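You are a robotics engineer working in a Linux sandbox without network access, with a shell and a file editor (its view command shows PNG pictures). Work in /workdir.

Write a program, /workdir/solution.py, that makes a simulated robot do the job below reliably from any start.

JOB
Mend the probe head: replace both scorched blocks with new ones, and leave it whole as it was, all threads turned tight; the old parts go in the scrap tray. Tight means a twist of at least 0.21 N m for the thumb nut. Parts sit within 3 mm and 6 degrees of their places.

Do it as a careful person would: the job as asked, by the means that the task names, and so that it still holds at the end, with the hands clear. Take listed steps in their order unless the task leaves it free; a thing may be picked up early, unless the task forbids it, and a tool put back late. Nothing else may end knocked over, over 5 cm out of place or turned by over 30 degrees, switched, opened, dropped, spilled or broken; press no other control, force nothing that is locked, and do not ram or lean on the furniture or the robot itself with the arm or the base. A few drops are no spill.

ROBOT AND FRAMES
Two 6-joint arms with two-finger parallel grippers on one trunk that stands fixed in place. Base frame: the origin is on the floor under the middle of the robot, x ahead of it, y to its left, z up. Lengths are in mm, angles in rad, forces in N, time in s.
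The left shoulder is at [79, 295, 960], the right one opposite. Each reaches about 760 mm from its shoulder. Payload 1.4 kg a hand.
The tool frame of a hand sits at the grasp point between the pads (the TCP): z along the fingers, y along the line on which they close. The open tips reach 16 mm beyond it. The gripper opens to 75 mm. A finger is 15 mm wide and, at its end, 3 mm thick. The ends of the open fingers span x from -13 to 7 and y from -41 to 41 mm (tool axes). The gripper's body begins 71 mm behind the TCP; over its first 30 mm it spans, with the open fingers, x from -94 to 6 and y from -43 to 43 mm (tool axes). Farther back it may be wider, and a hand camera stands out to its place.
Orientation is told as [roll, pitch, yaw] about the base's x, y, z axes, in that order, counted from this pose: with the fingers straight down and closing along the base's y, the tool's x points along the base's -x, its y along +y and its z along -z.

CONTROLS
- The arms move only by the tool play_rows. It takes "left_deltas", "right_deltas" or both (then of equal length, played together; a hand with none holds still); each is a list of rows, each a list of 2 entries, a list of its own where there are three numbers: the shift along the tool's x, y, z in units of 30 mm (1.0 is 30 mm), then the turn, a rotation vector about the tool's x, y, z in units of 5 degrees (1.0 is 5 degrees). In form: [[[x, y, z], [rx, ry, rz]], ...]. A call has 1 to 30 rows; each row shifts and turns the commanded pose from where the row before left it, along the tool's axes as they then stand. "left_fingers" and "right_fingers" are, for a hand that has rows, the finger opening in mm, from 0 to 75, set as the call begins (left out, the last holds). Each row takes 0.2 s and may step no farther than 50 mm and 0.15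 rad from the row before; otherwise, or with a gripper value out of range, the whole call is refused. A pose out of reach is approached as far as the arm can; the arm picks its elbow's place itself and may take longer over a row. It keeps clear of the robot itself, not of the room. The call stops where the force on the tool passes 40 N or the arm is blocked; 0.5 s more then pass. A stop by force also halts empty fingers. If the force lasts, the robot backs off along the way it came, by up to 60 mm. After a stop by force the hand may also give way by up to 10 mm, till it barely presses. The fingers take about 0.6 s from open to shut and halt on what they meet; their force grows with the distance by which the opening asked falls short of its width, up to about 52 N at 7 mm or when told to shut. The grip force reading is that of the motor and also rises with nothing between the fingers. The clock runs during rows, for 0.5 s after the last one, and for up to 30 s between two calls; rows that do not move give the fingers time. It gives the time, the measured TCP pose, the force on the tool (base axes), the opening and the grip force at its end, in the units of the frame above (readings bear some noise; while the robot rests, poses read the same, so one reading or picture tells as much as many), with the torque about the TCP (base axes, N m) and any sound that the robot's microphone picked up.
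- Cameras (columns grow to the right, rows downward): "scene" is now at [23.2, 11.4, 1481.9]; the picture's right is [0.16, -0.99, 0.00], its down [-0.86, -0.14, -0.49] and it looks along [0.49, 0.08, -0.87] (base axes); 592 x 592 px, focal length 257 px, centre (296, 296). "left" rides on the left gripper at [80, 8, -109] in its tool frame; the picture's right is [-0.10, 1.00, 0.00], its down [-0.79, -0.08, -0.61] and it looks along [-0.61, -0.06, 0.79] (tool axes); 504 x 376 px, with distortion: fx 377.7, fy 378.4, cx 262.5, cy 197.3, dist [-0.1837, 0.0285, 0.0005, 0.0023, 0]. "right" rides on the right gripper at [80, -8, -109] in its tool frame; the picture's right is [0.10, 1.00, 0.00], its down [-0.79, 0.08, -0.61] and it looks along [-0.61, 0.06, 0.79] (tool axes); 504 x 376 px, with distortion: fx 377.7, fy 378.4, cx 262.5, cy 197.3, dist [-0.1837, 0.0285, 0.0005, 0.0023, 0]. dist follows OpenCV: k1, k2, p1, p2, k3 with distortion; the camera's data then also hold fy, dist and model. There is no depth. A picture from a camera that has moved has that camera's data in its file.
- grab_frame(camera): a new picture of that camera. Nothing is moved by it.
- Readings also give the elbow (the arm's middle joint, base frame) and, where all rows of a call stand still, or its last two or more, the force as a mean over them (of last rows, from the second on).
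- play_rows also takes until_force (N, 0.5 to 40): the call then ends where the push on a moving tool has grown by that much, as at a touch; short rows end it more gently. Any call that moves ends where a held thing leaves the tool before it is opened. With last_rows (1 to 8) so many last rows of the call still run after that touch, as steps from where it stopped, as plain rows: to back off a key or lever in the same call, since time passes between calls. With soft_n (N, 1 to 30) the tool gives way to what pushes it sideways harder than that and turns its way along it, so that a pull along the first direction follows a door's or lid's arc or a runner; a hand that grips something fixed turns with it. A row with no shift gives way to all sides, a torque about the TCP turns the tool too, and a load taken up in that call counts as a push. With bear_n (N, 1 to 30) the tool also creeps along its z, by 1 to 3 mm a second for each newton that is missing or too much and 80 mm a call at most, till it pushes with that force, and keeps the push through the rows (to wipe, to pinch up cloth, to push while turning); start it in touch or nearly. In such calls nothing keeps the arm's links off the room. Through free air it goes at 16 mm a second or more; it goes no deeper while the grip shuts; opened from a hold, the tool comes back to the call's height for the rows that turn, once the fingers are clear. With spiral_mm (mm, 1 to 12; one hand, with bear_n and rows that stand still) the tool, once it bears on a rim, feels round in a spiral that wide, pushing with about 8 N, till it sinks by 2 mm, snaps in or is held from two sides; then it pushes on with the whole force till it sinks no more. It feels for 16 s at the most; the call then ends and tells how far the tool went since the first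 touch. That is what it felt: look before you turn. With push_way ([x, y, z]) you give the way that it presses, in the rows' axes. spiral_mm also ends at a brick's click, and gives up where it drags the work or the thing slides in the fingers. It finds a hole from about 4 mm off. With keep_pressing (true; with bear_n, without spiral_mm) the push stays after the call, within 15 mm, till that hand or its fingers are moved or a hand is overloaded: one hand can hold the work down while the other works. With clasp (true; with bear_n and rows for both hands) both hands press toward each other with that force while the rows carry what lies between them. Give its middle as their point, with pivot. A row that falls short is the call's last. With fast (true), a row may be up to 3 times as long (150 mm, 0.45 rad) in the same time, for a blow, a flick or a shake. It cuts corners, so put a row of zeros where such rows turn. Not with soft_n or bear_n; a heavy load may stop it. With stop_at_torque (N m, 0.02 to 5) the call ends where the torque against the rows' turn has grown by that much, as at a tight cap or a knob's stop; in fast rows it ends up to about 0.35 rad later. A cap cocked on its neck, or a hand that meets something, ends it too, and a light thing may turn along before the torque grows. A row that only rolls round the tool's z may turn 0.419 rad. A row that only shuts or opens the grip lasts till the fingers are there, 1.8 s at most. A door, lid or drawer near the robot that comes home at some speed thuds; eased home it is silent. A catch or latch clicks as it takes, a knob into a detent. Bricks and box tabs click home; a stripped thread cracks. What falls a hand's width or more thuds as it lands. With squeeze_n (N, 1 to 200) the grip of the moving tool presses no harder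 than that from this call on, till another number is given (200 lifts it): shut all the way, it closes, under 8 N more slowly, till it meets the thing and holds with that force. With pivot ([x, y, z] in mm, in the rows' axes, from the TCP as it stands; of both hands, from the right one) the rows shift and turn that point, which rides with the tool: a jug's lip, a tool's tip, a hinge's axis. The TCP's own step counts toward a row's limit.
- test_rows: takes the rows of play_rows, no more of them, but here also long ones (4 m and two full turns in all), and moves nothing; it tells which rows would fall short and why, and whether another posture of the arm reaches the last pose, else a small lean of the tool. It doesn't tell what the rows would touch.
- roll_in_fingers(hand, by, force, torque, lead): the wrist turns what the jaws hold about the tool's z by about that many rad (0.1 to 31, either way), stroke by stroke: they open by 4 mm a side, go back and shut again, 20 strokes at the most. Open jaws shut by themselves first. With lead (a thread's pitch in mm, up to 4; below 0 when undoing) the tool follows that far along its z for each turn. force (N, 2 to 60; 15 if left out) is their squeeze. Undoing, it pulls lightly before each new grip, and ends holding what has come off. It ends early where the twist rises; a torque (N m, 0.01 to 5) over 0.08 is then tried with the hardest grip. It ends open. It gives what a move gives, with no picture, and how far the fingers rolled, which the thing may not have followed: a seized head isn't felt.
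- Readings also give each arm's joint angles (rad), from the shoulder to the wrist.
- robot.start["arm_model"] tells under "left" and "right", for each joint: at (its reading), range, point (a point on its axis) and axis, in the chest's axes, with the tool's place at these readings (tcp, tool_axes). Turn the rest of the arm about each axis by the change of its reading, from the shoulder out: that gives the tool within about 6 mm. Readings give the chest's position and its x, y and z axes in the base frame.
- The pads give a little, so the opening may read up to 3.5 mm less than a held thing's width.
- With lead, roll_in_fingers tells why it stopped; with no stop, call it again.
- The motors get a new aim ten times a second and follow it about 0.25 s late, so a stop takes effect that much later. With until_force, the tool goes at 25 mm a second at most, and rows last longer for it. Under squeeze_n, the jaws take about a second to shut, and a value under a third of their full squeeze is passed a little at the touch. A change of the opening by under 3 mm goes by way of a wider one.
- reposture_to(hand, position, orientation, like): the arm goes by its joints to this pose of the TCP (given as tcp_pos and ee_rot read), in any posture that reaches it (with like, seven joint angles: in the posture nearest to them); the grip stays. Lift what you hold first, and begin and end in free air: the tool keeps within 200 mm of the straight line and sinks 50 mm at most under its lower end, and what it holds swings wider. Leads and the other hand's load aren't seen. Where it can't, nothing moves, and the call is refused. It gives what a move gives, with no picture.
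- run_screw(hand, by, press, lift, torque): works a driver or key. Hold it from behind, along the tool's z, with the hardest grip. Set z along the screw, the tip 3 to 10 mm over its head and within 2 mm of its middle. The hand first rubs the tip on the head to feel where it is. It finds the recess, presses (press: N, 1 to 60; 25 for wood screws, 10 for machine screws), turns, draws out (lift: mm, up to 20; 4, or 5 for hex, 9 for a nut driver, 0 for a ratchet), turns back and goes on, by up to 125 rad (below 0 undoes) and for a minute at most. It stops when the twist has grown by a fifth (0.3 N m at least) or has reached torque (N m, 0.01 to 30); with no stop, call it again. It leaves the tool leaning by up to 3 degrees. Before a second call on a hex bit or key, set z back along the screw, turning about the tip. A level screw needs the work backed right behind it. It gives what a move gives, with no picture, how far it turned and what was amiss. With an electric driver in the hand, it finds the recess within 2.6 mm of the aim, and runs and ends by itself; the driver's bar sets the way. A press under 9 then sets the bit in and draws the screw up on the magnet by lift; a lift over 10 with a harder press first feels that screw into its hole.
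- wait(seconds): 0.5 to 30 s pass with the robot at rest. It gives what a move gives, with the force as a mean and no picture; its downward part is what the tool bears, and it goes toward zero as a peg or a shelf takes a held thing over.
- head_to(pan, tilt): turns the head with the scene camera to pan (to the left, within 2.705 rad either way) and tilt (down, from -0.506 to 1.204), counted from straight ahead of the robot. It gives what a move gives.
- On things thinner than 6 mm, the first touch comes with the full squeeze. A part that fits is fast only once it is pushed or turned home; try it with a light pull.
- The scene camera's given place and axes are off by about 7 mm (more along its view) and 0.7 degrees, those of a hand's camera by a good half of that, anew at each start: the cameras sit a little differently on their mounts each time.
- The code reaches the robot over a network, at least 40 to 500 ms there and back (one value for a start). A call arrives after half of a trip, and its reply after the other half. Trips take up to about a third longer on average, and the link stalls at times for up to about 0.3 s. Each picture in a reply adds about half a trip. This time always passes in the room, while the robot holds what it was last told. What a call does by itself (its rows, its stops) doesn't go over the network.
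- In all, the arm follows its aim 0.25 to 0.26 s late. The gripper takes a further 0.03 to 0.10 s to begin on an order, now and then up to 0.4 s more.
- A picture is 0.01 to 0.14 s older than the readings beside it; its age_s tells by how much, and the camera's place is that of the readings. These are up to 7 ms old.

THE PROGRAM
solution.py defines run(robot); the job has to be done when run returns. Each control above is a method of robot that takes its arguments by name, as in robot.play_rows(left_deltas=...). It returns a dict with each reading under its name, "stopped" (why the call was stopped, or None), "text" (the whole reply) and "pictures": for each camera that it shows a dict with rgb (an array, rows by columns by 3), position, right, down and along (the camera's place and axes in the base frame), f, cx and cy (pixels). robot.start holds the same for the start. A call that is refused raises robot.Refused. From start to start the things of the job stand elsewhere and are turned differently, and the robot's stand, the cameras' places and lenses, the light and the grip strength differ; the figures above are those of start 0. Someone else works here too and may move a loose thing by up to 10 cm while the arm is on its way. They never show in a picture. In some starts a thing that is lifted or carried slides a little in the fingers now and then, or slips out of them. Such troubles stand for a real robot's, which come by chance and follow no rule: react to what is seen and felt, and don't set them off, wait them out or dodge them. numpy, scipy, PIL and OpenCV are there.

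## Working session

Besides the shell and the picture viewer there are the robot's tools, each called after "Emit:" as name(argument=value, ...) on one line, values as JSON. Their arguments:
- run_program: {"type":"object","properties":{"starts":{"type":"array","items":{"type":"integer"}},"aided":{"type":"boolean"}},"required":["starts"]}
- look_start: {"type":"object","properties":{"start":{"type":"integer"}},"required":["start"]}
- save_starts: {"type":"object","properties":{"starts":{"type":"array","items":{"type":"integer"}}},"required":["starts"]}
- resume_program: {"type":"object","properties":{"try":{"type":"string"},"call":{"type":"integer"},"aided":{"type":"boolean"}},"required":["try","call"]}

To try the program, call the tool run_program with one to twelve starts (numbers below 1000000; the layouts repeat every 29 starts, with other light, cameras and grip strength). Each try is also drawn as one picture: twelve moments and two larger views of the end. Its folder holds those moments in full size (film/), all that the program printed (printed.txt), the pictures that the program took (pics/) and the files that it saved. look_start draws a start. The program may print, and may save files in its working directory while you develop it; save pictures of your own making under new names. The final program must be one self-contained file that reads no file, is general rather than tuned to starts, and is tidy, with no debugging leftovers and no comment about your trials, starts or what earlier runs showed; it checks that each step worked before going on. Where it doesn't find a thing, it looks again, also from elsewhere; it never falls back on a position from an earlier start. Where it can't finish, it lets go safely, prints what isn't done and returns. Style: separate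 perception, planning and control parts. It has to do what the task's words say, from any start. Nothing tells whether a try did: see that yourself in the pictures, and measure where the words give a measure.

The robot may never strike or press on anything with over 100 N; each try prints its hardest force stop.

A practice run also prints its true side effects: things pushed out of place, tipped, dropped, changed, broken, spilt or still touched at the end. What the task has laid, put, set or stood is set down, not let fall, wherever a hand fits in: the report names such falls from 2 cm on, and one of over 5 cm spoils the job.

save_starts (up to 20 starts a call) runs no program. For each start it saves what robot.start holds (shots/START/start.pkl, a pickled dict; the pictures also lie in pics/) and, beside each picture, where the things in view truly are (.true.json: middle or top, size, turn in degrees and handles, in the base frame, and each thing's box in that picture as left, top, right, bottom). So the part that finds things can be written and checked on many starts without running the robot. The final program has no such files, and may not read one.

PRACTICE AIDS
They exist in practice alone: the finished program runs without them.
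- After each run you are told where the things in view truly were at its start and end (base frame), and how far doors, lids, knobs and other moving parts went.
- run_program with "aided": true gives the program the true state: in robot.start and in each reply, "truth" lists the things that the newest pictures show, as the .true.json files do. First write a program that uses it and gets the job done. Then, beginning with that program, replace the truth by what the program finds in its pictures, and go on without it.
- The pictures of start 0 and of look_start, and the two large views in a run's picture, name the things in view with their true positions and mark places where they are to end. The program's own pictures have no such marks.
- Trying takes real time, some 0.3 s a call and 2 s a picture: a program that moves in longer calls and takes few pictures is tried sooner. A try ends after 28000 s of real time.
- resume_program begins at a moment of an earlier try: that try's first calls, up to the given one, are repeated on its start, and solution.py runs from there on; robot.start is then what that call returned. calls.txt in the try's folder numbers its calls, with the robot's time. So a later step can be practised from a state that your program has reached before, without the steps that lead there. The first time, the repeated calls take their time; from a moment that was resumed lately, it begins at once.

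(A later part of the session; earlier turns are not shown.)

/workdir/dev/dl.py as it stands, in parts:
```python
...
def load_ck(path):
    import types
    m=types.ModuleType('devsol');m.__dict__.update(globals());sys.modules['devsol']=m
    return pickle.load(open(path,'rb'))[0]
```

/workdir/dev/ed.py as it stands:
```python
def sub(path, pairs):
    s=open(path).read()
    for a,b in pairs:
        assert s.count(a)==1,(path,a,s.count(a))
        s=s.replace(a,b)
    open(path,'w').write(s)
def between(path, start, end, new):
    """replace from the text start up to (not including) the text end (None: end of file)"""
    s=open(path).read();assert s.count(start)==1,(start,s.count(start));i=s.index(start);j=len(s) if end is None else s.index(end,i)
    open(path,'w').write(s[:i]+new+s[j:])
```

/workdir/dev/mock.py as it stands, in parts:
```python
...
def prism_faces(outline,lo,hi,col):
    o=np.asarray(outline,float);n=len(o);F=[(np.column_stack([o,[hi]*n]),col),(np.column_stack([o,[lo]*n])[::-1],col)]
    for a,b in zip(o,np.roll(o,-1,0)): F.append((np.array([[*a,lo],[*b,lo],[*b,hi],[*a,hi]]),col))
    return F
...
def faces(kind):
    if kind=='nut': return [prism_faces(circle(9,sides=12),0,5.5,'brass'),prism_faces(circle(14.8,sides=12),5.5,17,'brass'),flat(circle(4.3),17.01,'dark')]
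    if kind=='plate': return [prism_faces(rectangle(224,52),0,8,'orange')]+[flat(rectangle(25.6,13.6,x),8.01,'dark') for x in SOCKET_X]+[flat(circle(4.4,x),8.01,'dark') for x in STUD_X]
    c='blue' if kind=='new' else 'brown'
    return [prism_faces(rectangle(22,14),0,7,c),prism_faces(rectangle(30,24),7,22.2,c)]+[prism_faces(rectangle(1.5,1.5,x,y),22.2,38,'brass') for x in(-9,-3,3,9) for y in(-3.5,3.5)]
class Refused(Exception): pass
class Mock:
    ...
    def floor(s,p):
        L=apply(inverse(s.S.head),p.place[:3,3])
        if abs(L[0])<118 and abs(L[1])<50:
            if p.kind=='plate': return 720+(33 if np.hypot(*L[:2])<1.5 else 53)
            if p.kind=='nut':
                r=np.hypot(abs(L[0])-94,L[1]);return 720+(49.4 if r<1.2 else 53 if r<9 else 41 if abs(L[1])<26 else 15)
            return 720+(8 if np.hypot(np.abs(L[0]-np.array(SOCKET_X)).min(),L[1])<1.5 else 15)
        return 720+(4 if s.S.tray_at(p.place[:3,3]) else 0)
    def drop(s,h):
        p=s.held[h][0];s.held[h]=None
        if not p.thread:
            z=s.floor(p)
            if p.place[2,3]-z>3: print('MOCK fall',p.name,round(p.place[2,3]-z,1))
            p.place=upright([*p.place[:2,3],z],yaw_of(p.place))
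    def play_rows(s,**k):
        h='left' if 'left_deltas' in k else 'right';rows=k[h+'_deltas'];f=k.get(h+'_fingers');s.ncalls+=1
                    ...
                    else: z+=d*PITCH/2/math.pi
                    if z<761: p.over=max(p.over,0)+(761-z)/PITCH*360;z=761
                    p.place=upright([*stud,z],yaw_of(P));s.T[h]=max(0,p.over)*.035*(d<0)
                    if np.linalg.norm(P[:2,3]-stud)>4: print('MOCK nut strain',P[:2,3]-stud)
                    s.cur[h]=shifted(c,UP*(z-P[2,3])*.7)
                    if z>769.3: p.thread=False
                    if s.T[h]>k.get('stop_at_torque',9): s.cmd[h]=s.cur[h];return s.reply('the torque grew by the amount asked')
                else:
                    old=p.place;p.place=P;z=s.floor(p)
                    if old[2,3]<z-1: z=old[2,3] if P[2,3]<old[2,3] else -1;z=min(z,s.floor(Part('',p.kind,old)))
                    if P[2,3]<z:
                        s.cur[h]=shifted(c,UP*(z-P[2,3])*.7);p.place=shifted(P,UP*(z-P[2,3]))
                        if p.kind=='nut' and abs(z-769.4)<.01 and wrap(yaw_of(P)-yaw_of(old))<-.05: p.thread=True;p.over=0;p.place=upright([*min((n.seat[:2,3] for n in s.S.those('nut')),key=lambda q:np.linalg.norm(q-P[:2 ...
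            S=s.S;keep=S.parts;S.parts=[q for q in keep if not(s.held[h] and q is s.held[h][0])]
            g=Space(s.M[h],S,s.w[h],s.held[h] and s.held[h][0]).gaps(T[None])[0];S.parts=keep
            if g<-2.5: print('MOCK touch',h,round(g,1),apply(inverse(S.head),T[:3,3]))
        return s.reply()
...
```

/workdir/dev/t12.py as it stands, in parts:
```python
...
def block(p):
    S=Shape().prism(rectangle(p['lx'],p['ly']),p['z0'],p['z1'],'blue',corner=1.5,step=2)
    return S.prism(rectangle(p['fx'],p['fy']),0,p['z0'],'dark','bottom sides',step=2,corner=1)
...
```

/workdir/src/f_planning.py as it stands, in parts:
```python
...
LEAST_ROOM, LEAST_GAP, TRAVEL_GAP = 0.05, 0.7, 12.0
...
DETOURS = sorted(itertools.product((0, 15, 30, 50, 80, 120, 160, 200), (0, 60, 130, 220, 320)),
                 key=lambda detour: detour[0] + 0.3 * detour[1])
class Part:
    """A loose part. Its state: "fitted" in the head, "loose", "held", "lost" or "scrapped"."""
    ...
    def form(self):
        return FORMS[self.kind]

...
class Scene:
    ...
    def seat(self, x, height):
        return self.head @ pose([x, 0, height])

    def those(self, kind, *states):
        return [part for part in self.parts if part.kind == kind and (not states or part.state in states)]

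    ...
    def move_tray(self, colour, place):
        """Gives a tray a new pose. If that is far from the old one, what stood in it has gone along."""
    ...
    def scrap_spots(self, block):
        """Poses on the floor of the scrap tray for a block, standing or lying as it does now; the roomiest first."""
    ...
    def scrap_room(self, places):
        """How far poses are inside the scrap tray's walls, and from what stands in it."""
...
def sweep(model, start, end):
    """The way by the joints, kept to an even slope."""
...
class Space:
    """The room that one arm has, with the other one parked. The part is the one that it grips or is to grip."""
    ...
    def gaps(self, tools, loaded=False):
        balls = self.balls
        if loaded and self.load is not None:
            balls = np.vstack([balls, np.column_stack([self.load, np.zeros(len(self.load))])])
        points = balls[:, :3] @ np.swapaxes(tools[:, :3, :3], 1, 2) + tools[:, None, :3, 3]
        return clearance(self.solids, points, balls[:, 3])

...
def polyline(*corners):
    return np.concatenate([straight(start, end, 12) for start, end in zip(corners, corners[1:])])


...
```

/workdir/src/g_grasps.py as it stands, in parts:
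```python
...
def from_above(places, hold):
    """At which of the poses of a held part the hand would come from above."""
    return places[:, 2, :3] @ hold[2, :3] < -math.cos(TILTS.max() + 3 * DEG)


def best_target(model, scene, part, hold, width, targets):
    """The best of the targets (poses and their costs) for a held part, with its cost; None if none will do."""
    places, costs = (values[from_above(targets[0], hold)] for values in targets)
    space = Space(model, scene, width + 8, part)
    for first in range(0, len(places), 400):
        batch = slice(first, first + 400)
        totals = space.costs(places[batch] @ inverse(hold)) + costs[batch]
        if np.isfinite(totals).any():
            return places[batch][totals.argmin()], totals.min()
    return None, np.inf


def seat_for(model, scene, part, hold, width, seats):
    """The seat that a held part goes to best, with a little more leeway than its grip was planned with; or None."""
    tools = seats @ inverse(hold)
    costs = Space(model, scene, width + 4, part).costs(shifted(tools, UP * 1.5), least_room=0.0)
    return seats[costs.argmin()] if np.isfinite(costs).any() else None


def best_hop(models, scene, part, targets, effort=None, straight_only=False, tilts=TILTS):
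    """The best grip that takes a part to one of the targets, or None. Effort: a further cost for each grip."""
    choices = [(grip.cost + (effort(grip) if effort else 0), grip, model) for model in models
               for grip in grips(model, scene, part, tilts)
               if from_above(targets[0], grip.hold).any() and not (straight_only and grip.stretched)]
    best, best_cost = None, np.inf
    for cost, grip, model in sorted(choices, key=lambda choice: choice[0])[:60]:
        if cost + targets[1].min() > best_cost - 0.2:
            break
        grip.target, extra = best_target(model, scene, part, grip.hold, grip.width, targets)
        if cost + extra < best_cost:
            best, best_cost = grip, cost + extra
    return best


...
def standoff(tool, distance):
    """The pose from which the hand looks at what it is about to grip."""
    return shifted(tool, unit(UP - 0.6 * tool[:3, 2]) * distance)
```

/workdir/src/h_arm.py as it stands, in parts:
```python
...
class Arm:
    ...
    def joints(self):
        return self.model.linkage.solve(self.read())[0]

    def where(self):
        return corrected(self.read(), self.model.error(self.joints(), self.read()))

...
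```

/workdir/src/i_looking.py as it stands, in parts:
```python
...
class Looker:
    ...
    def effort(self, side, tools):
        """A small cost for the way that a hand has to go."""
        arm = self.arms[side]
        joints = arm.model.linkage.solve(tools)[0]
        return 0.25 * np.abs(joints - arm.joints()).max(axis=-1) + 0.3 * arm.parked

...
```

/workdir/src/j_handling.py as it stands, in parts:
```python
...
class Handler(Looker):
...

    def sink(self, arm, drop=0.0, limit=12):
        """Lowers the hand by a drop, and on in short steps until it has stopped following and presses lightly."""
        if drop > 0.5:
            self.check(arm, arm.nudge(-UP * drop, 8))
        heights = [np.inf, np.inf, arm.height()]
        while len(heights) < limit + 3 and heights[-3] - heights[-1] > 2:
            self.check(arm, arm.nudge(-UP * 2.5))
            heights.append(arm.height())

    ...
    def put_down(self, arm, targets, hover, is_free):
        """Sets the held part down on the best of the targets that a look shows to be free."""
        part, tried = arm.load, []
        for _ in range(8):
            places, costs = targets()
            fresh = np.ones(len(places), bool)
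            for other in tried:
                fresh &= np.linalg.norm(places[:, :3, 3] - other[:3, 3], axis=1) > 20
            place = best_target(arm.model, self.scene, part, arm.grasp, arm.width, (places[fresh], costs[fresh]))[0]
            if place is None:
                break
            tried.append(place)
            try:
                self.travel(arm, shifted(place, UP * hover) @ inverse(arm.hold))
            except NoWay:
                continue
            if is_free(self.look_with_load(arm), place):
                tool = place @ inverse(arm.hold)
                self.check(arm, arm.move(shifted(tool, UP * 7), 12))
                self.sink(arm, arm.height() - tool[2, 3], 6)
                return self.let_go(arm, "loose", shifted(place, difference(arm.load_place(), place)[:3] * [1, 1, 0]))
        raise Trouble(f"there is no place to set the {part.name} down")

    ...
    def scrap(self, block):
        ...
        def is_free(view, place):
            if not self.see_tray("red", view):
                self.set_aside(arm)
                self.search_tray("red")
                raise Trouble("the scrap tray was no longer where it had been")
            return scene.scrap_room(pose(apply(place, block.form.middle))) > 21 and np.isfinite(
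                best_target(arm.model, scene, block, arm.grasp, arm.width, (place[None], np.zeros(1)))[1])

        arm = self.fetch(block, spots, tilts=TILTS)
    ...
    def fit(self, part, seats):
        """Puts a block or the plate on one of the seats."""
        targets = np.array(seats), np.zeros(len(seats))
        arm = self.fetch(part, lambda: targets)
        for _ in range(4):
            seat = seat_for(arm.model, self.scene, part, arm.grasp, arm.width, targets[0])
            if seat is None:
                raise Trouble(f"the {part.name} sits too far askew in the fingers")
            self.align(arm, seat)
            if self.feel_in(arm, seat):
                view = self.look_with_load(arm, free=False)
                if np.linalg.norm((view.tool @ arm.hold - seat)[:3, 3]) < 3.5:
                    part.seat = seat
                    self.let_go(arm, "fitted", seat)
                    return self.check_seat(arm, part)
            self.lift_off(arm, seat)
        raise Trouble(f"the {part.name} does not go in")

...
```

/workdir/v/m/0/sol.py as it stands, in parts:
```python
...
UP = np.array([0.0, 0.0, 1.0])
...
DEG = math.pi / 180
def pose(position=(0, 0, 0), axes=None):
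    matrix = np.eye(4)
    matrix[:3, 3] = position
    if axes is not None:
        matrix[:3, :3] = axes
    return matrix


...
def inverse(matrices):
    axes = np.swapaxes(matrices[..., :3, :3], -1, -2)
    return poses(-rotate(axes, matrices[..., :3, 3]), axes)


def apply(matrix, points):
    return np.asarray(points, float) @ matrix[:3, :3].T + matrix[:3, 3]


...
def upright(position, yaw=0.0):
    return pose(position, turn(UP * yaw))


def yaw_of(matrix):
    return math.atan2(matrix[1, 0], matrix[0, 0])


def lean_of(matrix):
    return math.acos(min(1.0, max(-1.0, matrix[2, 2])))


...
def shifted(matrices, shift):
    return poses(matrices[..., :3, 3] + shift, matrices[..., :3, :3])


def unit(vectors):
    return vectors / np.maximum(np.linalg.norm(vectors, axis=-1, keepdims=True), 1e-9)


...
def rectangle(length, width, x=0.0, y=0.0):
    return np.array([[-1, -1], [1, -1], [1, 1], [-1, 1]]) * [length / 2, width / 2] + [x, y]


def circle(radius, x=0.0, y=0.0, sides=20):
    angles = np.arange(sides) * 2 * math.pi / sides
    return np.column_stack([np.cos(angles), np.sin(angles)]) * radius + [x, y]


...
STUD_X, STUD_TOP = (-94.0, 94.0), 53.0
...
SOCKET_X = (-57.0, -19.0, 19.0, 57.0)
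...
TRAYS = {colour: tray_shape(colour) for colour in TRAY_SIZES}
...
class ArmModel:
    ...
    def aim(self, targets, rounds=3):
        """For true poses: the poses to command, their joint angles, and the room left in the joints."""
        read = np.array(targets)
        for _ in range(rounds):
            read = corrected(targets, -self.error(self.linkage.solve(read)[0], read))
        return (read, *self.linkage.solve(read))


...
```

```bash
cd /workdir && PYTHONPATH=dev python - <<'EOF'
from ed import *
sub('dev/mock.py',[
("prism_faces(rectangle(30,24),7,22.2,c)","prism_faces(rectangle(29.3,23.3),7,22.2,c)"),
("prism_faces(circle(14.8,sides=12),5.5,17,'brass')","prism_faces(circle(14.6,sides=12),5.5,17,'brass')"),
("""                    old=p.place;p.place=P;z=s.floor(p)
                    if old[2,3]<z-1: z=old[2,3] if P[2,3]<old[2,3] else -1;z=min(z,s.floor(Part('',p.kind,old)))
""","""                    old=p.place;ol=apply(inverse(s.S.head),old[:3,3]);rim,xs={'plate':(53,[0]),'nut':(53,STUD_X)}.get(p.kind,(15,SOCKET_X))
                    x=min(xs,key=lambda x:abs(x-ol[0]))
                    if np.hypot(ol[0]-x,ol[1])<1.6 and ol[2]<rim-.2: P=shifted(P,(s.S.seat(x,0)-P)[:3,3]*[1,1,0])
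                    p.place=P;z=s.floor(p)
"""),
("""            z=s.floor(p)
            if p.place[2,3]-z>3: print('MOCK fall',p.name,round(p.place[2,3]-z,1))
            p.place=upright([*p.place[:2,3],z],yaw_of(p.place))
""","""            z=s.floor(p);low=apply(p.place,p.form.corners)[:,2].min()
            if low-z>3: print('MOCK fall',p.name,round(low-z,1))
            r=max(p.form.rests,key=lambda r:r[2,:3]@(p.place[2,:3]*np.sign([r[2,0]*p.place[2,0]+1e-9,r[2,1]*p.place[2,1]+1e-9,1])))
            if lean_of(p.place)<.3: p.place=upright([*p.place[:2,3],z],yaw_of(p.place))
            else: p.place=shifted(p.place,UP*(z-low))
"""),
("""                    if P[2,3]<z:
""","""                    if lean_of(P)>.3: z+=P[2,3]-apply(P,p.form.corners)[:,2].min()
                    if P[2,3]<z:
"""),
])
EOF
cat > dev/events.py <<'EOF'
"""mock troubles: EV=slip:<kind>:<rest>[:<nth travel call>] | move:<kind>"""
from dl import *
def make(spec,seed):
    rng=np.random.default_rng(seed);a=spec.split(':');st=dict(n=0,done=False)
    def ev(s,h):
        if st['done']: return
        if a[0]=='slip' and s.held[h] and s.held[h][0].kind==a[1] and not s.held[h][0].thread:
            p=s.held[h][0];st['n']+=1
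            if st['n']>=int(a[3]):
                st['done']=True;s.held[h]=None;s.w[h]=0
                p.place=shifted(p.place,[*rng.normal(size=2)*(25 if a[1]!='plate' else 3),0]);z=s.floor(p)
                p.place=upright([*p.place[:2,3],z],rng.uniform(0,6.28) if a[1]!='plate' else yaw_of(p.place))@p.form.rests[int(a[2])]
                print('EVENT slip',p.name,apply(inverse(s.S.head),p.place[:3,3]).round(),round(lean_of(p.place)/DEG))
        if a[0]=='move' and s.t>float(a[2]) and not any(s.held.values()):
            st['done']=True;d=unit(np.r_[rng.normal(size=2),0])*rng.uniform(50,100)
            if a[1] in TRAYS:
                old=s.S.trays[a[1]];s.S.move_tray(a[1],shifted(old,d))
            else:
                p=s.S.those(a[1])[0];p.place=shifted(p.place,d)
            print('EVENT move',a[1],d.round())
    return ev
EOF
cd dev && (python mock.py 0 16 22 > ../v/m1.txt 2>&1 & python mock.py 5 6 3 > ../v/m2.txt 2>&1; wait; cat ../v/m1.txt ../v/m2.txt | cut -c1-220)
```

```text
START 0
MOCK touch right -3.6 [   1.26 -132.16   13.94]
The probe head is mended.
END t 868 calls 388 pics 69
   nutA [-94   0  41] T0.42 | nutB [94  0 41] T0.46 | plate [ 0  0 33] | b0 RED | b1 [-19   0   8] | b2 RED | b3 [57  0  8] | spare [19  0  8] | spare [-57   0   8]
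cpu 62
START 16
MOCK touch right -3.7 [   1.28 -132.08   13.85]
The probe head is mended.
END t 751 calls 343 pics 65
   nutA [-94   0  41] T0.42 | nutB [94  0 41] T0.42 | plate [ 0  0 33] | b0 RED | b1 [-19   0   8] | b2 RED | b3 [57  0  8] | spare [-57   0   8] | spare [19  0  8]
cpu 66
START 22
MOCK touch right -3.3 [  15.96 -132.4    14.21]
The probe head is mended.
END t 726 calls 330 pics 62
   nutA [-94   0  41] T0.42 | nutB [94  0 41] T0.42 | plate [ 0  0 33] | b0 RED | b1 [-19   0   8] | b2 RED | b3 [57  0  8] | spare [-57   0   8] | spare [19  0  8]
cpu 47
START 5
MOCK touch right -4.3 [  14.61 -131.76   13.26]
Could not scrap the block from socket 3: there is no free way for the right hand.
Could not scrap the block from socket 3: there is no free way for the right hand.
MOCK touch right -2.8 [-63.78   0.82  47.82]
MOCK touch right -5.7 [-63.78   0.85  44.99]
MOCK touch right -8.8 [-63.62   0.82  45.02]
MOCK touch right -9.8 [-63.57   0.81  45.03]
The probe head is mended.
END t 778 calls 365 pics 68
   nutA [-94   0  41] T0.42 | nutB [94  0 41] T0.42 | plate [ 0  0 33] | b0 RED | b1 [-19   0   8] | b2 RED | b3 [57  0  8] | spare [-57   0   8] | spare [19  0  8]
cpu 63
START 6
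Could not take the guard plate off: there is no place to set the guard plate down.
Could not set the guard plate down: there is no place to set the guard plate down.
Could not set the guard plate down: there is no place to set the guard plate down.
Could not set the guard plate down: there is no place to set the guard plate down.
Could not set the guard plate down: there is no place to set the guard plate down.
Could not set the guard plate down: there is no place to set the guard plate down.
Not done: the scorched blocks replaced; the old blocks in the scrap tray; the guard plate in its seat; the left thumb nut tight; the right thumb nut tight.
END t 413 calls 171 pics 23
   nutA [-300   25    0] | nutB [ 195 -145    0] | plate [ 0  0 33] | b0 [-57   0   8] | b1 [-19   0   8] | b2 [19  0  8] | b3 [57  0  8] | spare [264 -47   4] | spare [210  40   4]
cpu 22
START 3
MOCK touch right -3.3 [  15.13 -132.59   14.19]
The probe head is mended.
END t 713 calls 318 pics 60
   nutA [-94   0  41] T0.42 | nutB [94  0 41] T0.42 | plate [ 0  0 33] | b0 RED | b1 [-19   0   8] | b2 RED | b3 [57  0  8] | spare [-57   0   8] | spare [19  0  8]
cpu 52
```

```bash
cd /workdir
tail -22 v/m/6/trace.txt | sed -E 's/\[ +/[/g; s/ +/ /g' | cut -c1-190; n=$(grep -n "STEP take the guard" v/m/6/trace.txt | head -1 | cut -d: -f1); sed -n "$n,+25p" v/m/6/trace.txt | sed -E 's/\[ +/[/g; s/ +/ /g' | cut -c1-190
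```

```text
TROUBLE there is no place to set the guard plate down
STEP set the guard plate down from call 202 t 395.9
TROUBLE there is no place to set the guard plate down
STEP lay the guard plate down from call 202 t 395.9
[203] t=397 l nudge<sink<lay_down<traced n=1 tcp [-3.2 -0.1 73.7] lag [0. 0. 0.] [0. 0. -0.] F [0. 0. 0.] Tz 0 w 51.0 load [-0.7 -0.1 54.8] 
[204] t=398 l nudge<sink<lay_down<traced n=1 tcp [-3.1 -0.1 71.1] lag [0. 0. 0.] [0. 0. -0.] F [0. 0. 0.] Tz 0 w 51.0 load [-0.6 -0.1 52.3] 
[205] t=399 l nudge<sink<lay_down<traced n=1 tcp [-3. -0.1 68.6] lag [0. 0. 0.] [0. 0. -0.] F [0. 0. 0.] Tz 0 w 51.0 load [-0.6 -0.1 49.7] 
[206] t=400 l nudge<sink<lay_down<traced n=1 tcp [-3. -0.1 66. ] lag [0. 0. 0.] [0. 0. -0.] F [0. 0. 0.] Tz 0 w 51.0 load [-0.5 -0.1 47.2] 
[207] t=400 l nudge<sink<lay_down<traced n=1 tcp [-2.9 -0.1 63.5] lag [0. 0. 0.] [0. 0. -0.] F [0. 0. 0.] Tz 0 w 51.0 load [-0.4 -0.1 44.7] 
[208] t=401 l nudge<sink<lay_down<traced n=1 tcp [-2.8 -0. 61. ] lag [0. 0. 0.] [0. 0. -0.] F [0. 0. 0.] Tz 0 w 51.0 load [-0.3 -0. 42.1] 
[209] t=402 l nudge<sink<lay_down<traced n=1 tcp [-2.7 -0. 58.4] lag [0. 0. 0.] [0. 0. -0.] F [0. 0. 0.] Tz 0 w 51.0 load [-0.2 -0. 39.6] 
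[210] t=403 l nudge<sink<lay_down<traced n=1 tcp [-2.6 -0. 55.9] lag [0. 0. 0.] [0. 0. -0.] F [0. 0. 0.] Tz 0 w 51.0 load [-0.1 -0. 37.1] 
[211] t=404 l nudge<sink<lay_down<traced n=1 tcp [-2.5 -0. 53.4] lag [0. 0. 0.] [0. 0. -0.] F [0. 0. 0.] Tz 0 w 51.0 load [-0. -0. 34.5] 
[212] t=405 l nudge<sink<lay_down<traced n=1 tcp [-2.5 0. 51.5] lag [0. 0. -0.7] [0. 0. -0.] F [0. 0. 2.] Tz 0 w 51.0 load [0. 0. 32.7] 
[213] t=406 l nudge<sink<lay_down<traced n=1 tcp [-2.5 0. 50.8] lag [0. 0. -2.5] [0. 0. -0.] F [0. 0. 6.] Tz 0 w 51.0 load [0. 0. 32.] 
[214] t=407 l nudge<sink<lay_down<traced n=1 tcp [-2.4 0. 50.1] lag [0. 0. -4.3] [0. 0. -0.] F [0. 0. 10.] Tz 0 w 51.0 load [0.1 0. 31.3] 
[215] t=408 l let_go<lay_down<traced n=1 tcp [-2.5 0. 50.9] lag [0. 0. -2.1] [0. 0. -0.] F [0. 0. 5.] Tz 0 w 51.0 
[216] t=408 l set_fingers<let_go<lay_down<traced n=1 f=60 tcp [-2.4 0. 48.8] lag [0. 0. 0.] [0. 0. -0.] F [0. 0. 0.] Tz 0 w 60.0 
[217] t=410 l nudge<let_go<lay_down<traced n=4 tcp [-3.4 -0.2 79.2] lag [0. 0. 0.] [0. 0. -0.] F [0. 0. 0.] Tz 0 w 60.0 
STEP park the left arm from call 217 t 410.0
[218] t=414 l park<traced n=14 tcp [-386.6 35.8 270. ] lag [0.1 0. -0. ] [-0. -0. -0.] F [0. 0. 0.] Tz 0 w 60.0 
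STEP park the right arm from call 218 t 413.5
STEP take the guard plate off from call 194 t 383.1
[195] t=386 r park<travel<pick<move_aside n=13 tcp [88.5 -440.3 270. ] lag [0. 0. -0.] [-0. 0. 0.] F [0. 0. 0.] Tz 0 w 36.5 
[196] t=390 l travel<pick<move_aside<remove_plate n=14 f=64 tcp [-5.2 0. 88.4] lag [-0. -0. -0.] [0. 0. -0.] F [0. 0. 0.] Tz 0 w 64.0 
[198] LOOK l make_sure_of<pick<move_aside<remove_plate fixed=True [0.4 -0.1 0.1] [-0.08 0.03 -0.02] tilt 10
[199] t=392 l move<take<pick<move_aside n=3 f=64 tcp [-2.8 -0.1 61.2] lag [0. 0. 0.] [0. 0. -0.] F [0. 0. 0.] Tz 0 w 64.0 
[200] t=393 l nudge<take<pick<move_aside n=3 tcp [-2.5 0. 51.8] lag [0. 0. 0.] [0. 0. -0.] F [0. 0. 0.] Tz 0 w 64.0 
[201] t=394 l set_fingers<take<pick<move_aside n=1 f=0 tcp [-2.5 0. 51.8] lag [0. 0. 0.] [0. 0. -0.] F [0. 0. 0.] Tz 0 w 51.0 
[202] t=396 l nudge<take<pick<move_aside n=5 tcp [-3.3 -0.1 76.2] lag [0. 0. 0.] [0. 0. -0.] F [0. 0. 0.] Tz 0 w 51.0 load [-0.8 -0.1 57.4] 
TROUBLE there is no place to set the guard plate down
STEP set the guard plate down from call 202 t 395.9
TROUBLE there is no place to set the guard plate down
STEP set the guard plate down from call 202 t 395.9
TROUBLE there is no place to set the guard plate down
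STEP set the guard plate down from call 202 t 395.9
TROUBLE there is no place to set the guard plate down
STEP set the guard plate down from call 202 t 395.9
TROUBLE there is no place to set the guard plate down
STEP set the guard plate down from call 202 t 395.9
TROUBLE there is no place to set the guard plate down
STEP lay the guard plate down from call 202 t 395.9
[203] t=397 l nudge<sink<lay_down<traced n=1 tcp [-3.2 -0.1 73.7] lag [0. 0. 0.] [0. 0. -0.] F [0. 0. 0.] Tz 0 w 51.0 load [-0.7 -0.1 54.8] 
[204] t=398 l nudge<sink<lay_down<traced n=1 tcp [-3.1 -0.1 71.1] lag [0. 0. 0.] [0. 0. -0.] F [0. 0. 0.] Tz 0 w 51.0 load [-0.6 -0.1 52.3] 
[205] t=399 l nudge<sink<lay_down<traced n=1 tcp [-3. -0.1 68.6] lag [0. 0. 0.] [0. 0. -0.] F [0. 0. 0.] Tz 0 w 51.0 load [-0.6 -0.1 49.7] 
[206] t=400 l nudge<sink<lay_down<traced n=1 tcp [-3. -0.1 66. ] lag [0. 0. 0.] [0. 0. -0.] F [0. 0. 0.] Tz 0 w 51.0 load [-0.5 -0.1 47.2] 
[207] t=400 l nudge<sink<lay_down<traced n=1 tcp [-2.9 -0.1 63.5] lag [0. 0. 0.] [0. 0. -0.] F [0. 0. 0.] Tz 0 w 51.0 load [-0.4 -0.1 44.7] 
[208] t=401 l nudge<sink<lay_down<traced n=1 tcp [-2.8 -0. 61. ] lag [0. 0. 0.] [0. 0. -0.] F [0. 0. 0.] Tz 0 w 51.0 load [-0.3 -0. 42.1] 
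```

```bash
cd /workdir && n=$(grep -n "STEP scrap the block from socket 1" v/m/5/trace.txt | head -1 | cut -d: -f1); sed -n "$n,+75p" v/m/5/trace.txt | sed -E 's/\[ +/[/g; s/ +/ /g; s/lag.*Tz//' | cut -c1-190
```

```text
STEP scrap the block from socket 1 from call 171 t 305.2
[172] t=307 r travel<pick<fetch<scrap n=4 f=36 tcp [-58. -0. 72.5]  0 w 35.6 
[174] LOOK r make_sure_of<pick<fetch<scrap fixed=True [-0.4 0.5 0.2] [0.01 0. -0.01] tilt 0
[175] t=309 r move<take<pick<fetch n=1 f=36 tcp [-58. -0. 65.5]  0 w 35.6 
[176] t=310 r nudge<take<pick<fetch n=5 tcp [-57.9 0.3 35.8]  0 w 35.6 
[177] t=311 r set_fingers<take<pick<fetch n=1 f=0 tcp [-57.9 0.3 35.8]  0 w 22.6 
[178] t=313 r nudge<take<pick<fetch n=5 tcp [-58. 0.1 59.9]  0 w 22.6 load [-57.1 0.1 32.1] 
[180] t=321 r travel<put_down<scrap<traced n=34 tcp [-236.2 -54.4 67.8]  0 w 22.6 load [-236.8 -53.8 40. ] 
[182] LOOK r look_with_load<put_down<scrap<traced fixed=False [0. 0. 0.] [0. 0. 0.] tilt 0
 hold (array([-0.2, 0. , 0.6]), array([0.1, 0.5, -0. ])) 
 tray red [2.4 -30.1] 88.9
[183] t=323 r move<put_down<scrap<traced n=4 tcp [-235.7 -54.7 39.3]  0 w 22.6 load [-236.8 -53.8 11. ] 
[184] t=324 r nudge<sink<put_down<scrap n=2 tcp [-235.8 -54.6 32.4]  0 w 22.6 load [-236.8 -53.7 4. ] 
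[185] t=325 r nudge<sink<put_down<scrap n=1 tcp [-235.8 -54.6 31. ]  0 w 22.6 load [-236.8 -53.7 2.6] 
[186] t=326 r nudge<sink<put_down<scrap n=1 tcp [-235.8 -54.6 30.3]  0 w 22.6 load [-236.8 -53.7 1.9] 
[187] t=327 r nudge<sink<put_down<scrap n=1 tcp [-235.8 -54.6 29.5]  0 w 22.6 load [-236.8 -53.7 1.1] 
[188] t=328 r let_go<put_down<scrap<traced n=1 tcp [-235.8 -54.6 30.4]  0 w 22.6 
[189] t=329 r set_fingers<let_go<put_down<scrap n=1 f=32 tcp [-235.8 -54.6 27.9]  0 w 31.6 
[190] t=330 r nudge<let_go<put_down<scrap n=4 tcp [-235.7 -54.9 58. ]  0 w 31.6 
[192] LOOK r make_sure_of<scrap<traced fixed=False [0. 0. 0.] [0. 0. 0.] tilt 0
 tray red [-1.5 1.7] 1.3
 see block from socket 1 True [-0. 0.2 0. ] -0.1 dz 1.1
STEP scrap the block from socket 3 from call 192 t 331.1
TROUBLE there is no free way for the right hand
[193] t=333 r nudge<come_clear n=5 tcp [-235.6 -55.2 84.2]  0 w 31.6 
STEP scrap the block from socket 3 from call 193 t 333.0
TROUBLE there is no free way for the right hand
[194] t=335 r nudge<come_clear n=5 tcp [-235.5 -55.5 109.2]  0 w 31.6 
STEP scrap the block from socket 3 from call 194 t 334.7
[195] t=337 r travel<pick<fetch<scrap n=10 f=36 tcp [36.1 -0. 70.6]  0 w 35.6 
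[197] LOOK r make_sure_of<pick<fetch<scrap fixed=True [0. -0.1 -0.1] [-0.19 -0.02 0.1 ] tilt 41
[198] t=339 r move<take<pick<fetch n=2 f=36 tcp [26.7 -0. 64.8]  0 w 35.6 
[199] t=341 r nudge<take<pick<fetch n=5 tcp [26.7 0.3 35.2]  0 w 35.6 
[200] t=342 r set_fingers<take<pick<fetch n=1 f=0 tcp [26.7 0.3 35.2]  0 w 22.6 
[201] t=344 r nudge<take<pick<fetch n=5 tcp [26.7 0. 59.3]  0 w 22.6 load [19. 0. 32.1] 
[202] t=347 r travel<put_down<scrap<traced n=14 tcp [-212.1 -99.1 67.2]  0 w 22.6 load [-219.5 -101.2 40. ] 
[204] LOOK r look_with_load<put_down<scrap<traced fixed=False [0. 0. 0.] [0. 0. 0.] tilt 41
 hold (array([-0., 0., 0.]), array([0., 0., 0.])) 
 tray red [-0.8 -0.5] -0.1
[205] t=349 r move<put_down<scrap<traced n=4 tcp [-212.1 -99.1 38.2]  0 w 22.6 load [-219.5 -101.3 11. ] 
[206] t=350 r nudge<sink<put_down<scrap n=2 tcp [-212.1 -99. 31.3]  0 w 22.6 load [-219.5 -101.2 4. ] 
[207] t=351 r nudge<sink<put_down<scrap n=1 tcp [-212.1 -99. 30.6]  0 w 22.6 load [-219.5 -101.2 3.3] 
[208] t=352 r nudge<sink<put_down<scrap n=1 tcp [-212.1 -99. 29.8]  0 w 22.6 load [-219.6 -101.2 2.5] 
[209] t=353 r let_go<put_down<scrap<traced n=1 tcp [-212.1 -99. 30.7]  0 w 22.6 
[210] t=354 r set_fingers<let_go<put_down<scrap n=1 f=32 tcp [-212.1 -99. 29.2]  0 w 31.6 
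[211] t=356 r nudge<let_go<put_down<scrap n=4 tcp [-212. -99.3 59.4]  0 w 31.6 
[213] LOOK r make_sure_of<scrap<traced fixed=False [0. 0. 0.] [0. 0. 0.] tilt 41
 tray red [-0. -0.] 0.1
 see block from socket 3 True [-0.8 0.4 0. ] -0.1 dz 0.4
STEP find the spare blocks from call 213 t 356.2
[214] t=360 r travel<views_of<views_round<find_spares n=16 f=75 tcp [275.4 -36.3 112.2]  0 w 75.0 
[216] LOOK r views_of<views_round<find_spares<traced fixed=True [0.3 -0. 0.4] [0.08 -0.02 0. ] tilt 24
 tray green [1.9 -1.3] 0.0
STEP fit the spare block 1 from call 216 t 360.9
[217] t=363 r travel<pick<fetch<fit n=4 f=36 tcp [267.5 5.4 68.4]  0 w 35.6 
[219] LOOK r make_sure_of<pick<fetch<fit fixed=False [0. 0. 0.] [0. 0. 0.] tilt 28
 tray green [0.1 0.8] 0.0
 see spare block 1 True [0.6 0.4 0. ] -0.2 dz 0.8
[220] t=364 r move<take<pick<fetch n=2 f=36 tcp [269. 12.4 62. ]  0 w 35.6 
[221] t=366 r nudge<take<pick<fetch n=5 tcp [269.1 12.6 32.3]  0 w 35.6 
[222] t=367 r set_fingers<take<pick<fetch n=1 f=0 tcp [269.1 12.6 32.3]  0 w 22.6 
[223] t=369 r nudge<take<pick<fetch n=4 tcp [269.1 12.5 50.5]  0 w 22.6 load [270.3 17.9 22.1] 
[224] t=373 r travel<align<fit<fit_spare n=18 tcp [-51.4 0. 76.3]  0 w 22.6 load [-57. -0. 48.] 
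[226] LOOK r look_with_load<align<fit<fit_spare fixed=True [0. 0.6 -0. ] [-0.05 0.03 0.01] tilt 28
 hold (array([-0.1, 0. , 0.2]), array([0. , 0.1, 0. ])) 
[227] t=375 r nudge<align<fit<fit_spare n=5 tcp [-51.8 0.8 47.3]  0 w 22.6 load [-57.6 0.7 18.8] 
[228] t=376 r nudge<settle<align<fit n=1 tcp [-51.3 0.3 47.3]  0 w 22.6 load [-57.1 0.2 18.8] 
[230] LOOK r look_with_load<align<fit<fit_spare fixed=True [0.2 -0.1 0. ] [-0.03 -0.04 0.04] tilt 28
 hold (array([-0.1, 0. , 0.2]), array([0. , 0.2, 0. ])) 
[231] t=378 r nudge<sink<feel_in<fit n=2 tcp [-51.1 0.4 43.4]  0 w 22.6 load [-56.8 0.3 14.9] 
[232] t=379 r nudge<sink<feel_in<fit n=1 tcp [-51.1 0.4 40.9]  0 w 22.6 load [-56.8 0.3 12.4] 
[233] t=380 r nudge<sink<feel_in<fit n=1 tcp [-51.1 0.4 38.4]  0 w 22.6 load [-56.8 0.4 9.9] 
[234] t=381 r nudge<sink<feel_in<fit n=1 tcp [-51.1 0.5 36.1]  0 w 22.6 load [-56.8 0.4 7.6] 
[235] t=382 r nudge<sink<feel_in<fit n=1 tcp [-51.1 0.5 35.4]  0 w 22.6 load [-56.8 0.4 6.9] 
[236] t=383 r nudge<sink<feel_in<fit n=1 tcp [-51.1 0.5 34.7]  0 w 22.6 load [-56.8 0.4 6.2] 
[238] LOOK r look_with_load<fit<fit_spare<traced fixed=True [-0. -0. -0.] [-0. 0.04 0.03] tilt 28
```

```bash
cd /workdir && PYTHONPATH=dev python - <<'EOF'
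from ed import *
between('src/g_grasps.py','def best_target(','def best_hop(','''def best_target(model, scene, part, hold, width, targets, leeway=False):
    """The best of the targets (poses and their costs) for a held part, with its cost; None if none will do.

    A grip is planned without leeway, so that it still gets there with leeway if it turns out a little different.
    """
    places, costs = (values[from_above(targets[0], hold)] for values in targets)
    space = Space(model, scene, width + (5 if leeway else 8), part)
    for first in range(0, len(places), 400):
        batch = slice(first, first + 400)
        tools = shifted(places[batch] @ inverse(hold), UP * 2.5 * leeway)
        totals = space.costs(tools, least_room=LEAST_ROOM / 2 if leeway else LEAST_ROOM) + costs[batch]
        if np.isfinite(totals).any():
            return places[batch][totals.argmin()], totals.min()
    return None, np.inf


''')
sub('src/j_handling.py',[
('''    def sink(self''','''    def target_for(self, arm, places, costs):
        """The best of the poses for a hand's load, or None."""
        return best_target(arm.model, self.scene, arm.load, arm.grasp, arm.width, (places, costs), leeway=True)[0]

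    def sink(self'''),
('place = best_target(arm.model, self.scene, part, arm.grasp, arm.width, (places[fresh], costs[fresh]))[0]','place = self.target_for(arm, places[fresh], costs[fresh])'),
('''            return scene.scrap_room(pose(apply(place, block.form.middle))) > 21 and np.isfinite(
                best_target(arm.model, scene, block, arm.grasp, arm.width, (place[None], np.zeros(1)))[1])
''','''            return (scene.scrap_room(pose(apply(place, block.form.middle))) > 21
                    and self.target_for(arm, place[None], np.zeros(1)) is not None)
'''),
('seat = seat_for(arm.model, self.scene, part, arm.grasp, arm.width, targets[0])','seat = self.target_for(arm, *targets)'),
])
EOF
grep -n "tcp \[ *-63" v/m/5/trace.txt | sed -E 's/\[ +/[/g; s/ +/ /g; s/lag.*Tz//' | cut -c1-190; ls v/m/5; cat > dev/b_tmp.py <<'EOF'
from dl import *
J=load_ck('/workdir/v/m/5/ck_192.pkl');S=J.scene;arm=J.arms['right'];part=S.those('old','fitted')[0]
g=best_hop(J.models,S,part,S.scrap_spots(part),lambda e:J.effort(e.side,e.tool),straight_only=True)
goal=standoff(g.tool,36);start=arm.where();print(start[:3],goal[:3],g.side)
sp=Space(arm.model,S,36);ends=np.array([start,goal]);print(sp.gaps(ends))
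outward = (ends[:, :3, 3] - arm.model.linkage.shoulder) * [1, 1, 0]
for rise,pull in DETOURS:
    raised = shifted(ends, np.maximum(ends[:, 2, 3].min() + rise - ends[:, 2, 3], 0)[:, None] * UP)
    pulls = np.clip(np.linalg.norm(outward, axis=1) - 240, 0, pull)
    first, last = turning = shifted(raised, -unit(outward) * pulls[:, None])
    out, back = polyline(start, raised[0], first), polyline(last, raised[1], goal)
    across = sweep(arm.model, first, last)
    print(rise,pull,arm.model.aim(turning,2)[2],[sp.gaps(w).min().round(1) for w in(out,across,back)],arm.model.aim(np.concatenate([out,across,back]),2)[2].min().round(2))
print(arm.joints(),arm.model.aim(goal)[1],arm.model.linkage.limits.T)
EOF
cd dev; python b_tmp.py
```

```text
274:[268] t=423 r nudge<settle<align<fit n=1 tcp [-63.9 0.8 44.6]  0 w 22.6 load [-56.4 0.5 18.9] 
275:[269] t=424 r nudge<settle<align<fit n=1 tcp [-63.9 0.7 44.7]  0 w 22.6 load [-56.5 0.5 18.9] 
ck_0.pkl
ck_120.pkl
ck_151.pkl
ck_168.pkl
ck_171.pkl
ck_192.pkl
ck_193.pkl
ck_194.pkl
ck_213.pkl
ck_216.pkl
ck_289.pkl
ck_30.pkl
ck_332.pkl
ck_363.pkl
ck_432.pkl
ck_5.pkl
ck_501.pkl
ck_60.pkl
ck_78.pkl
ck_90.pkl
log.pkl
notes.pkl
sol.py
trace.txt
[[  0.02  -1.    -0.   212.61]
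 [ -1.    -0.02   0.01 130.34]
 [ -0.01   0.    -1.   779.15]] [[  0.53  -0.71  -0.46 443.72]
 [ -0.53  -0.71   0.46 -22.82]
 [ -0.66   0.    -0.75 790.56]] right
[ 7.2 13.5]
0 0 [0.33 0.04] [np.float64(7.2), np.float64(-2.7), np.float64(13.5)] 0.04
15 0 [0.32 0.03] [np.float64(7.2), np.float64(-1.8), np.float64(13.5)] 0.03
0 60 [0.52 0.03] [np.float64(-12.9), np.float64(-9.5), np.float64(7.7)] 0.03
30 0 [ 0.31 -0.02] [np.float64(7.2), np.float64(6.1), np.float64(13.5)] -0.02
15 60 [0.51 0.03] [np.float64(-12.9), np.float64(-9.5), np.float64(11.3)] 0.03
0 130 [ 0.68 -0.02] [np.float64(-36.3), np.float64(-33.5), np.float64(7.7)] -0.02
30 60 [0.5  0.03] [np.float64(-12.9), np.float64(-9.5), np.float64(13.5)] -0.02
50 0 [ 0.29 -0.09] [np.float64(7.2), np.float64(10.8), np.float64(13.5)] -0.09
15 130 [ 0.67 -0.02] [np.float64(-36.3), np.float64(-33.5), np.float64(11.3)] -0.02
0 220 [ 0.72 -0.11] [np.float64(-36.8), np.float64(-40.0), np.float64(7.7)] -0.11
50 60 [0.49 0.03] [np.float64(-3.3), np.float64(-2.4), np.float64(13.5)] -0.09
30 130 [ 0.66 -0.02] [np.float64(-22.7), np.float64(-22.6), np.float64(13.5)] -0.02
80 0 [ 0.22 -0.24] [np.float64(7.2), np.float64(11.0), np.float64(13.5)] -0.24
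15 220 [ 0.73 -0.11] [np.float64(-37.7), np.float64(-37.6), np.float64(11.3)] -0.11
50 130 [ 0.65 -0.02] [np.float64(-17.8), np.float64(-17.6), np.float64(13.5)] -0.09
0 320 [ 0.72 -0.12] [np.float64(-36.8), np.float64(-39.9), np.float64(7.7)] -0.12
30 220 [ 0.76 -0.11] [np.float64(-22.8), np.float64(-23.4), np.float64(13.5)] -0.11
80 60 [0.45 0.03] [np.float64(6.7), np.float64(10.6), np.float64(13.5)] -0.24
15 320 [ 0.73 -0.12] [np.float64(-37.7), np.float64(-37.6), np.float64(11.3)] -0.12
50 220 [ 0.79 -0.11] [np.float64(-17.9), np.float64(-17.8), np.float64(13.5)] -0.11
80 130 [ 0.6  -0.02] [np.float64(-9.9), np.float64(-9.7), np.float64(13.5)] -0.24
120 0 [ 0.04 -0.42] [np.float64(7.2), np.float64(11.1), np.float64(13.5)] -0.42
30 320 [ 0.76 -0.12] [np.float64(-22.8), np.float64(-23.5), np.float64(13.5)] -0.12
120 60 [ 0.31 -0.04] [np.float64(7.2), np.float64(17.8), np.float64(13.5)] -0.42
50 320 [ 0.79 -0.12] [np.float64(-17.9), np.float64(-17.8), np.float64(13.5)] -0.12
80 220 [ 0.69 -0.11] [np.float64(-19.4), np.float64(-19.9), np.float64(13.5)] -0.24
120 130 [ 0.45 -0.02] [np.float64(-5.8), np.float64(-2.9), np.float64(13.5)] -0.42
160 0 [-0.25 -0.92] [np.float64(7.2), np.float64(16.4), np.float64(13.5)] -0.92
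80 320 [ 0.69 -0.12] [np.float64(-19.4), np.float64(-19.7), np.float64(13.5)] -0.24
160 60 [ 0.15 -0.2 ] [np.float64(7.2), np.float64(24.7), np.float64(13.5)] -0.92
120 220 [ 0.52 -0.11] [np.float64(-15.4), np.float64(-15.3), np.float64(13.5)] -0.42
160 130 [ 0.3  -0.03] [np.float64(7.2), np.float64(24.6), np.float64(13.5)] -0.92
200 0 [-0.94 -1.61] [np.float64(7.2), np.float64(31.4), np.float64(13.5)] -1.61
120 320 [ 0.52 -0.12] [np.float64(-15.4), np.float64(-15.3), np.float64(13.5)] -0.42
200 60 [-0.03 -0.4 ] [np.float64(7.2), np.float64(60.0), np.float64(13.5)] -1.61
160 220 [ 0.36 -0.11] [np.float64(7.2), np.float64(21.8), np.float64(13.5)] -0.92
200 130 [ 0.14 -0.18] [np.float64(7.2), np.float64(60.0), np.float64(13.5)] -1.61
160 320 [ 0.36 -0.12] [np.float64(7.2), np.float64(21.8), np.float64(13.5)] -0.92
200 220 [ 0.2  -0.13] [np.float64(7.2), np.float64(55.2), np.float64(13.5)] -1.61
200 320 [ 0.2  -0.13] [np.float64(7.2), np.float64(54.7), np.float64(13.5)] -1.61
[ 1.24  1.04  1.07  1.05  1.6  -0.35] [ 0.45  1.21  0.74  1.49  0.93 -2.  ] [[-2.58 -1.54  0.03 -1.54  0.03 -2.06]
 [ 3.02  2.06  3.05  1.54  3.11  2.06]]
```

```bash
cd /workdir && sed -n "236,300p" v/m/5/trace.txt | sed -E 's/\[ +/[/g; s/ +/ /g; s/lag.*Tz//' | cut -c1-150; ls -la v/m/5/trace.txt
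```

```text
 hold (array([-0.1, 0. , 0.2]), array([0. , 0.2, 0. ])) 
[231] t=378 r nudge<sink<feel_in<fit n=2 tcp [-51.1 0.4 43.4]  0 w 22.6 load [-56.8 0.3 14.9] 
[232] t=379 r nudge<sink<feel_in<fit n=1 tcp [-51.1 0.4 40.9]  0 w 22.6 load [-56.8 0.3 12.4] 
[233] t=380 r nudge<sink<feel_in<fit n=1 tcp [-51.1 0.4 38.4]  0 w 22.6 load [-56.8 0.4 9.9] 
[234] t=381 r nudge<sink<feel_in<fit n=1 tcp [-51.1 0.5 36.1]  0 w 22.6 load [-56.8 0.4 7.6] 
[235] t=382 r nudge<sink<feel_in<fit n=1 tcp [-51.1 0.5 35.4]  0 w 22.6 load [-56.8 0.4 6.9] 
[236] t=383 r nudge<sink<feel_in<fit n=1 tcp [-51.1 0.5 34.7]  0 w 22.6 load [-56.8 0.4 6.2] 
[238] LOOK r look_with_load<fit<fit_spare<traced fixed=True [-0. -0. -0.] [-0. 0.04 0.03] tilt 28
 hold (array([21. , 0.5, -9.3]), array([0. , 12.7, 0.2])) SLID
[239] t=386 r nudge<lift_off<fit<fit_spare n=8 tcp [-51.1 -0. 78.3]  0 w 22.6 load [-33.7 -0.5 48.3] 
[240] t=392 r travel<align<fit<fit_spare n=27 tcp [-46.7 -0.4 81.1]  0 w 22.6 load [-57.1 0. 48. ] 
[242] LOOK r look_with_load<align<fit<fit_spare fixed=True [0. -0.1 -0.3] [0.06 0.23 0.09] tilt 41
 hold (array([3.4, 0.3, 13.5]), array([0.2, -17.6, 0.5])) SLID
[243] t=394 r nudge<settle<align<fit n=3 tcp [-41.2 1.1 82.4]  0 w 22.6 load [-54.8 1.7 38.8] 
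[244] t=395 r nudge<settle<align<fit n=2 tcp [-39.6 0.3 82.8]  0 w 22.6 load [-56.1 0.8 40.1] 
[245] t=397 r nudge<align<fit<fit_spare n=4 tcp [-39.6 0.6 60.9]  0 w 22.6 load [-56.1 1.1 18.3] 
[246] t=398 r nudge<settle<align<fit n=1 tcp [-39.3 -0.1 61.1]  0 w 22.6 load [-56.6 0.4 18.8] 
[247] t=398 r nudge<settle<align<fit n=1 tcp [-39.3 -0. 61.1]  0 w 22.6 load [-56.8 0.4 18.9] 
[249] LOOK r look_with_load<align<fit<fit_spare fixed=True [0. 0.2 0.2] [-0.07 0.07 0.02] tilt 23
 hold None 
[250] t=400 r nudge<sink<feel_in<fit n=2 tcp [-39.4 0.2 57.1]  0 w 22.6 load [-57. 0.5 15. ] 
[251] t=401 r nudge<sink<feel_in<fit n=1 tcp [-39.4 0.2 54.6]  0 w 22.6 load [-57. 0.5 12.4] 
[252] t=402 r nudge<sink<feel_in<fit n=1 tcp [-39.4 0.2 52.1]  0 w 22.6 load [-57. 0.6 9.9] 
[253] t=403 r nudge<sink<feel_in<fit n=1 tcp [-39.4 0.3 49.6]  0 w 22.6 load [-57. 0.6 7.4] 
[254] t=404 r nudge<sink<feel_in<fit n=1 tcp [-39.4 0.3 47.1]  0 w 22.6 load [-57. 0.6 4.9] 
[255] t=405 r nudge<sink<feel_in<fit n=1 tcp [-39.4 0.3 44.5]  0 w 22.6 load [-57. 0.6 2.4] 
[256] t=406 r nudge<sink<feel_in<fit n=1 tcp [-39.4 0.3 43.1]  0 w 22.6 load [-57. 0.7 1. ] 
[257] t=407 r nudge<sink<feel_in<fit n=1 tcp [-39.4 0.3 42.4]  0 w 22.6 load [-57. 0.7 0.3] 
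[258] t=408 r nudge<sink<feel_in<fit n=1 tcp [-39.4 0.3 41.6]  0 w 22.6 load [-57. 0.7 -0.5] 
[260] LOOK r look_with_load<fit<fit_spare<traced fixed=True [2.1 -2.1 -0.1] [0.18 0.28 -0.08] tilt 23
 hold None 
[261] t=411 r nudge<lift_off<fit<fit_spare n=9 tcp [-39.4 -0.2 90.4]  0 w 22.6 load [-56.9 0.1 48.2] 
[262] t=417 r travel<align<fit<fit_spare n=26 tcp [-74.7 0.4 90.1]  0 w 22.6 load [-57. 0. 48.] 
[264] LOOK r look_with_load<align<fit<fit_spare fixed=True [0. 0.2 -0. ] [-0.02 0.07 0. ] tilt 23
 hold (array([-10.2, -0.5, -17.5]), array([-0.1, 18.9, -0.5])) SLID
[265] t=419 r nudge<settle<align<fit n=4 tcp [-65.9 0.6 91.1]  0 w 22.6 load [-56. 0.5 66.2] 
[266] t=420 r nudge<settle<align<fit n=2 tcp [-64.1 0.3 91.3]  0 w 22.6 load [-56.1 0.2 65.7] 
[267] t=422 r nudge<align<fit<fit_spare n=7 tcp [-64.1 0.8 44.6]  0 w 22.6 load [-56. 0.6 19.1] 
[268] t=423 r nudge<settle<align<fit n=1 tcp [-63.9 0.8 44.6]  0 w 22.6 load [-56.4 0.5 18.9] 
[269] t=424 r nudge<settle<align<fit n=1 tcp [-63.9 0.7 44.7]  0 w 22.6 load [-56.5 0.5 18.9] 
[271] LOOK r look_with_load<align<fit<fit_spare fixed=True [0.1 0. -0. ] [-0.06 0. 0.04] tilt 42
 hold (array([-13.6, -0.4, 12.6]), array([0. , -13.5, -0.2])) SLID
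[272] t=426 r nudge<settle<align<fit n=3 tcp [-56.6 0.4 44.1]  0 w 22.6 load [-63.4 0.4 16.5] 
[273] t=427 r nudge<settle<align<fit n=2 tcp [-53.7 0.1 45.9]  0 w 22.6 load [-59.2 0.1 18. ] 
[274] t=428 r nudge<sink<feel_in<fit n=2 tcp [-53.7 0.1 42.9]  0 w 22.6 load [-59.2 0.1 15.1] 
[275] t=429 r nudge<sink<feel_in<fit n=1 tcp [-53.7 0.1 42.2]  0 w 22.6 load [-59.2 0.1 14.4] 
[276] t=430 r nudge<sink<feel_in<fit n=1 tcp [-53.7 0.1 41.4]  0 w 22.6 load [-59.2 0.1 13.5] 
[277] t=431 r nudge<feel_in<fit<fit_spare n=1 tcp [-52.2 0.1 40.8]  0 w 22.6 load [-57.7 0. 12.9] 
[278] t=436 r circle_round<feel_in<fit<fit_spare n=24 tcp [-52.2 0.1 40.8]  0 w 22.6 load [-57.7 0. 12.9] 
[279] t=437 r nudge<sink<feel_in<fit n=1 tcp [-52.2 0.1 38.3]  0 w 22.6 load [-57.7 0.1 10.4] 
[280] t=438 r nudge<sink<feel_in<fit n=1 tcp [-52.2 0.1 36. ]  0 w 22.6 load [-57.7 0.1 8.1] 
[281] t=439 r nudge<sink<feel_in<fit n=1 tcp [-52.2 0.1 35.2]  0 w 22.6 load [-57.7 0.1 7.3] 
[282] t=440 r nudge<sink<feel_in<fit n=1 tcp [-52.2 0.1 34.5]  0 w 22.6 load [-57.7 0.1 6.6] 
[284] LOOK r look_with_load<fit<fit_spare<traced fixed=True [0.1 -0. 0.1] [0.02 -0.03 -0. ] tilt 30
 hold None 
[285] t=442 r let_go<fit<fit_spare<traced n=1 tcp [-52.2 0.1 35.4]  0 w 22.6 
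[286] t=443 r set_fingers<let_go<fit<fit_spare n=1 f=32 tcp [-52.2 0.1 33.8]  0 w 31.6 
[287] t=444 r nudge<let_go<fit<fit_spare n=4 tcp [-52.2 -0.2 64. ]  0 w 31.6 
[289] LOOK r check_seat<fit<fit_spare<traced fixed=True [0.1 -0. 0.1] [0.02 0.01 0.01] tilt 30
 seat rise -0.3
STEP fit the spare block 2 from call 289 t 444.8
[290] t=449 r travel<pick<fetch<fit n=15 f=36 tcp [282.9 61. 66.6]  0 w 35.6 
[292] LOOK r make_sure_of<pick<fetch<fit fixed=False [0. 0. 0.] [0. 0. 0.] tilt 41
 tray green [0.7 -0.3] 0.0
 see spare block 2 True [2.1 1.8 0. ] -0.4 dz 0.7
-rw-r--r-- 1 agent agent 62214 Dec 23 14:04 v/m/5/trace.txt
```

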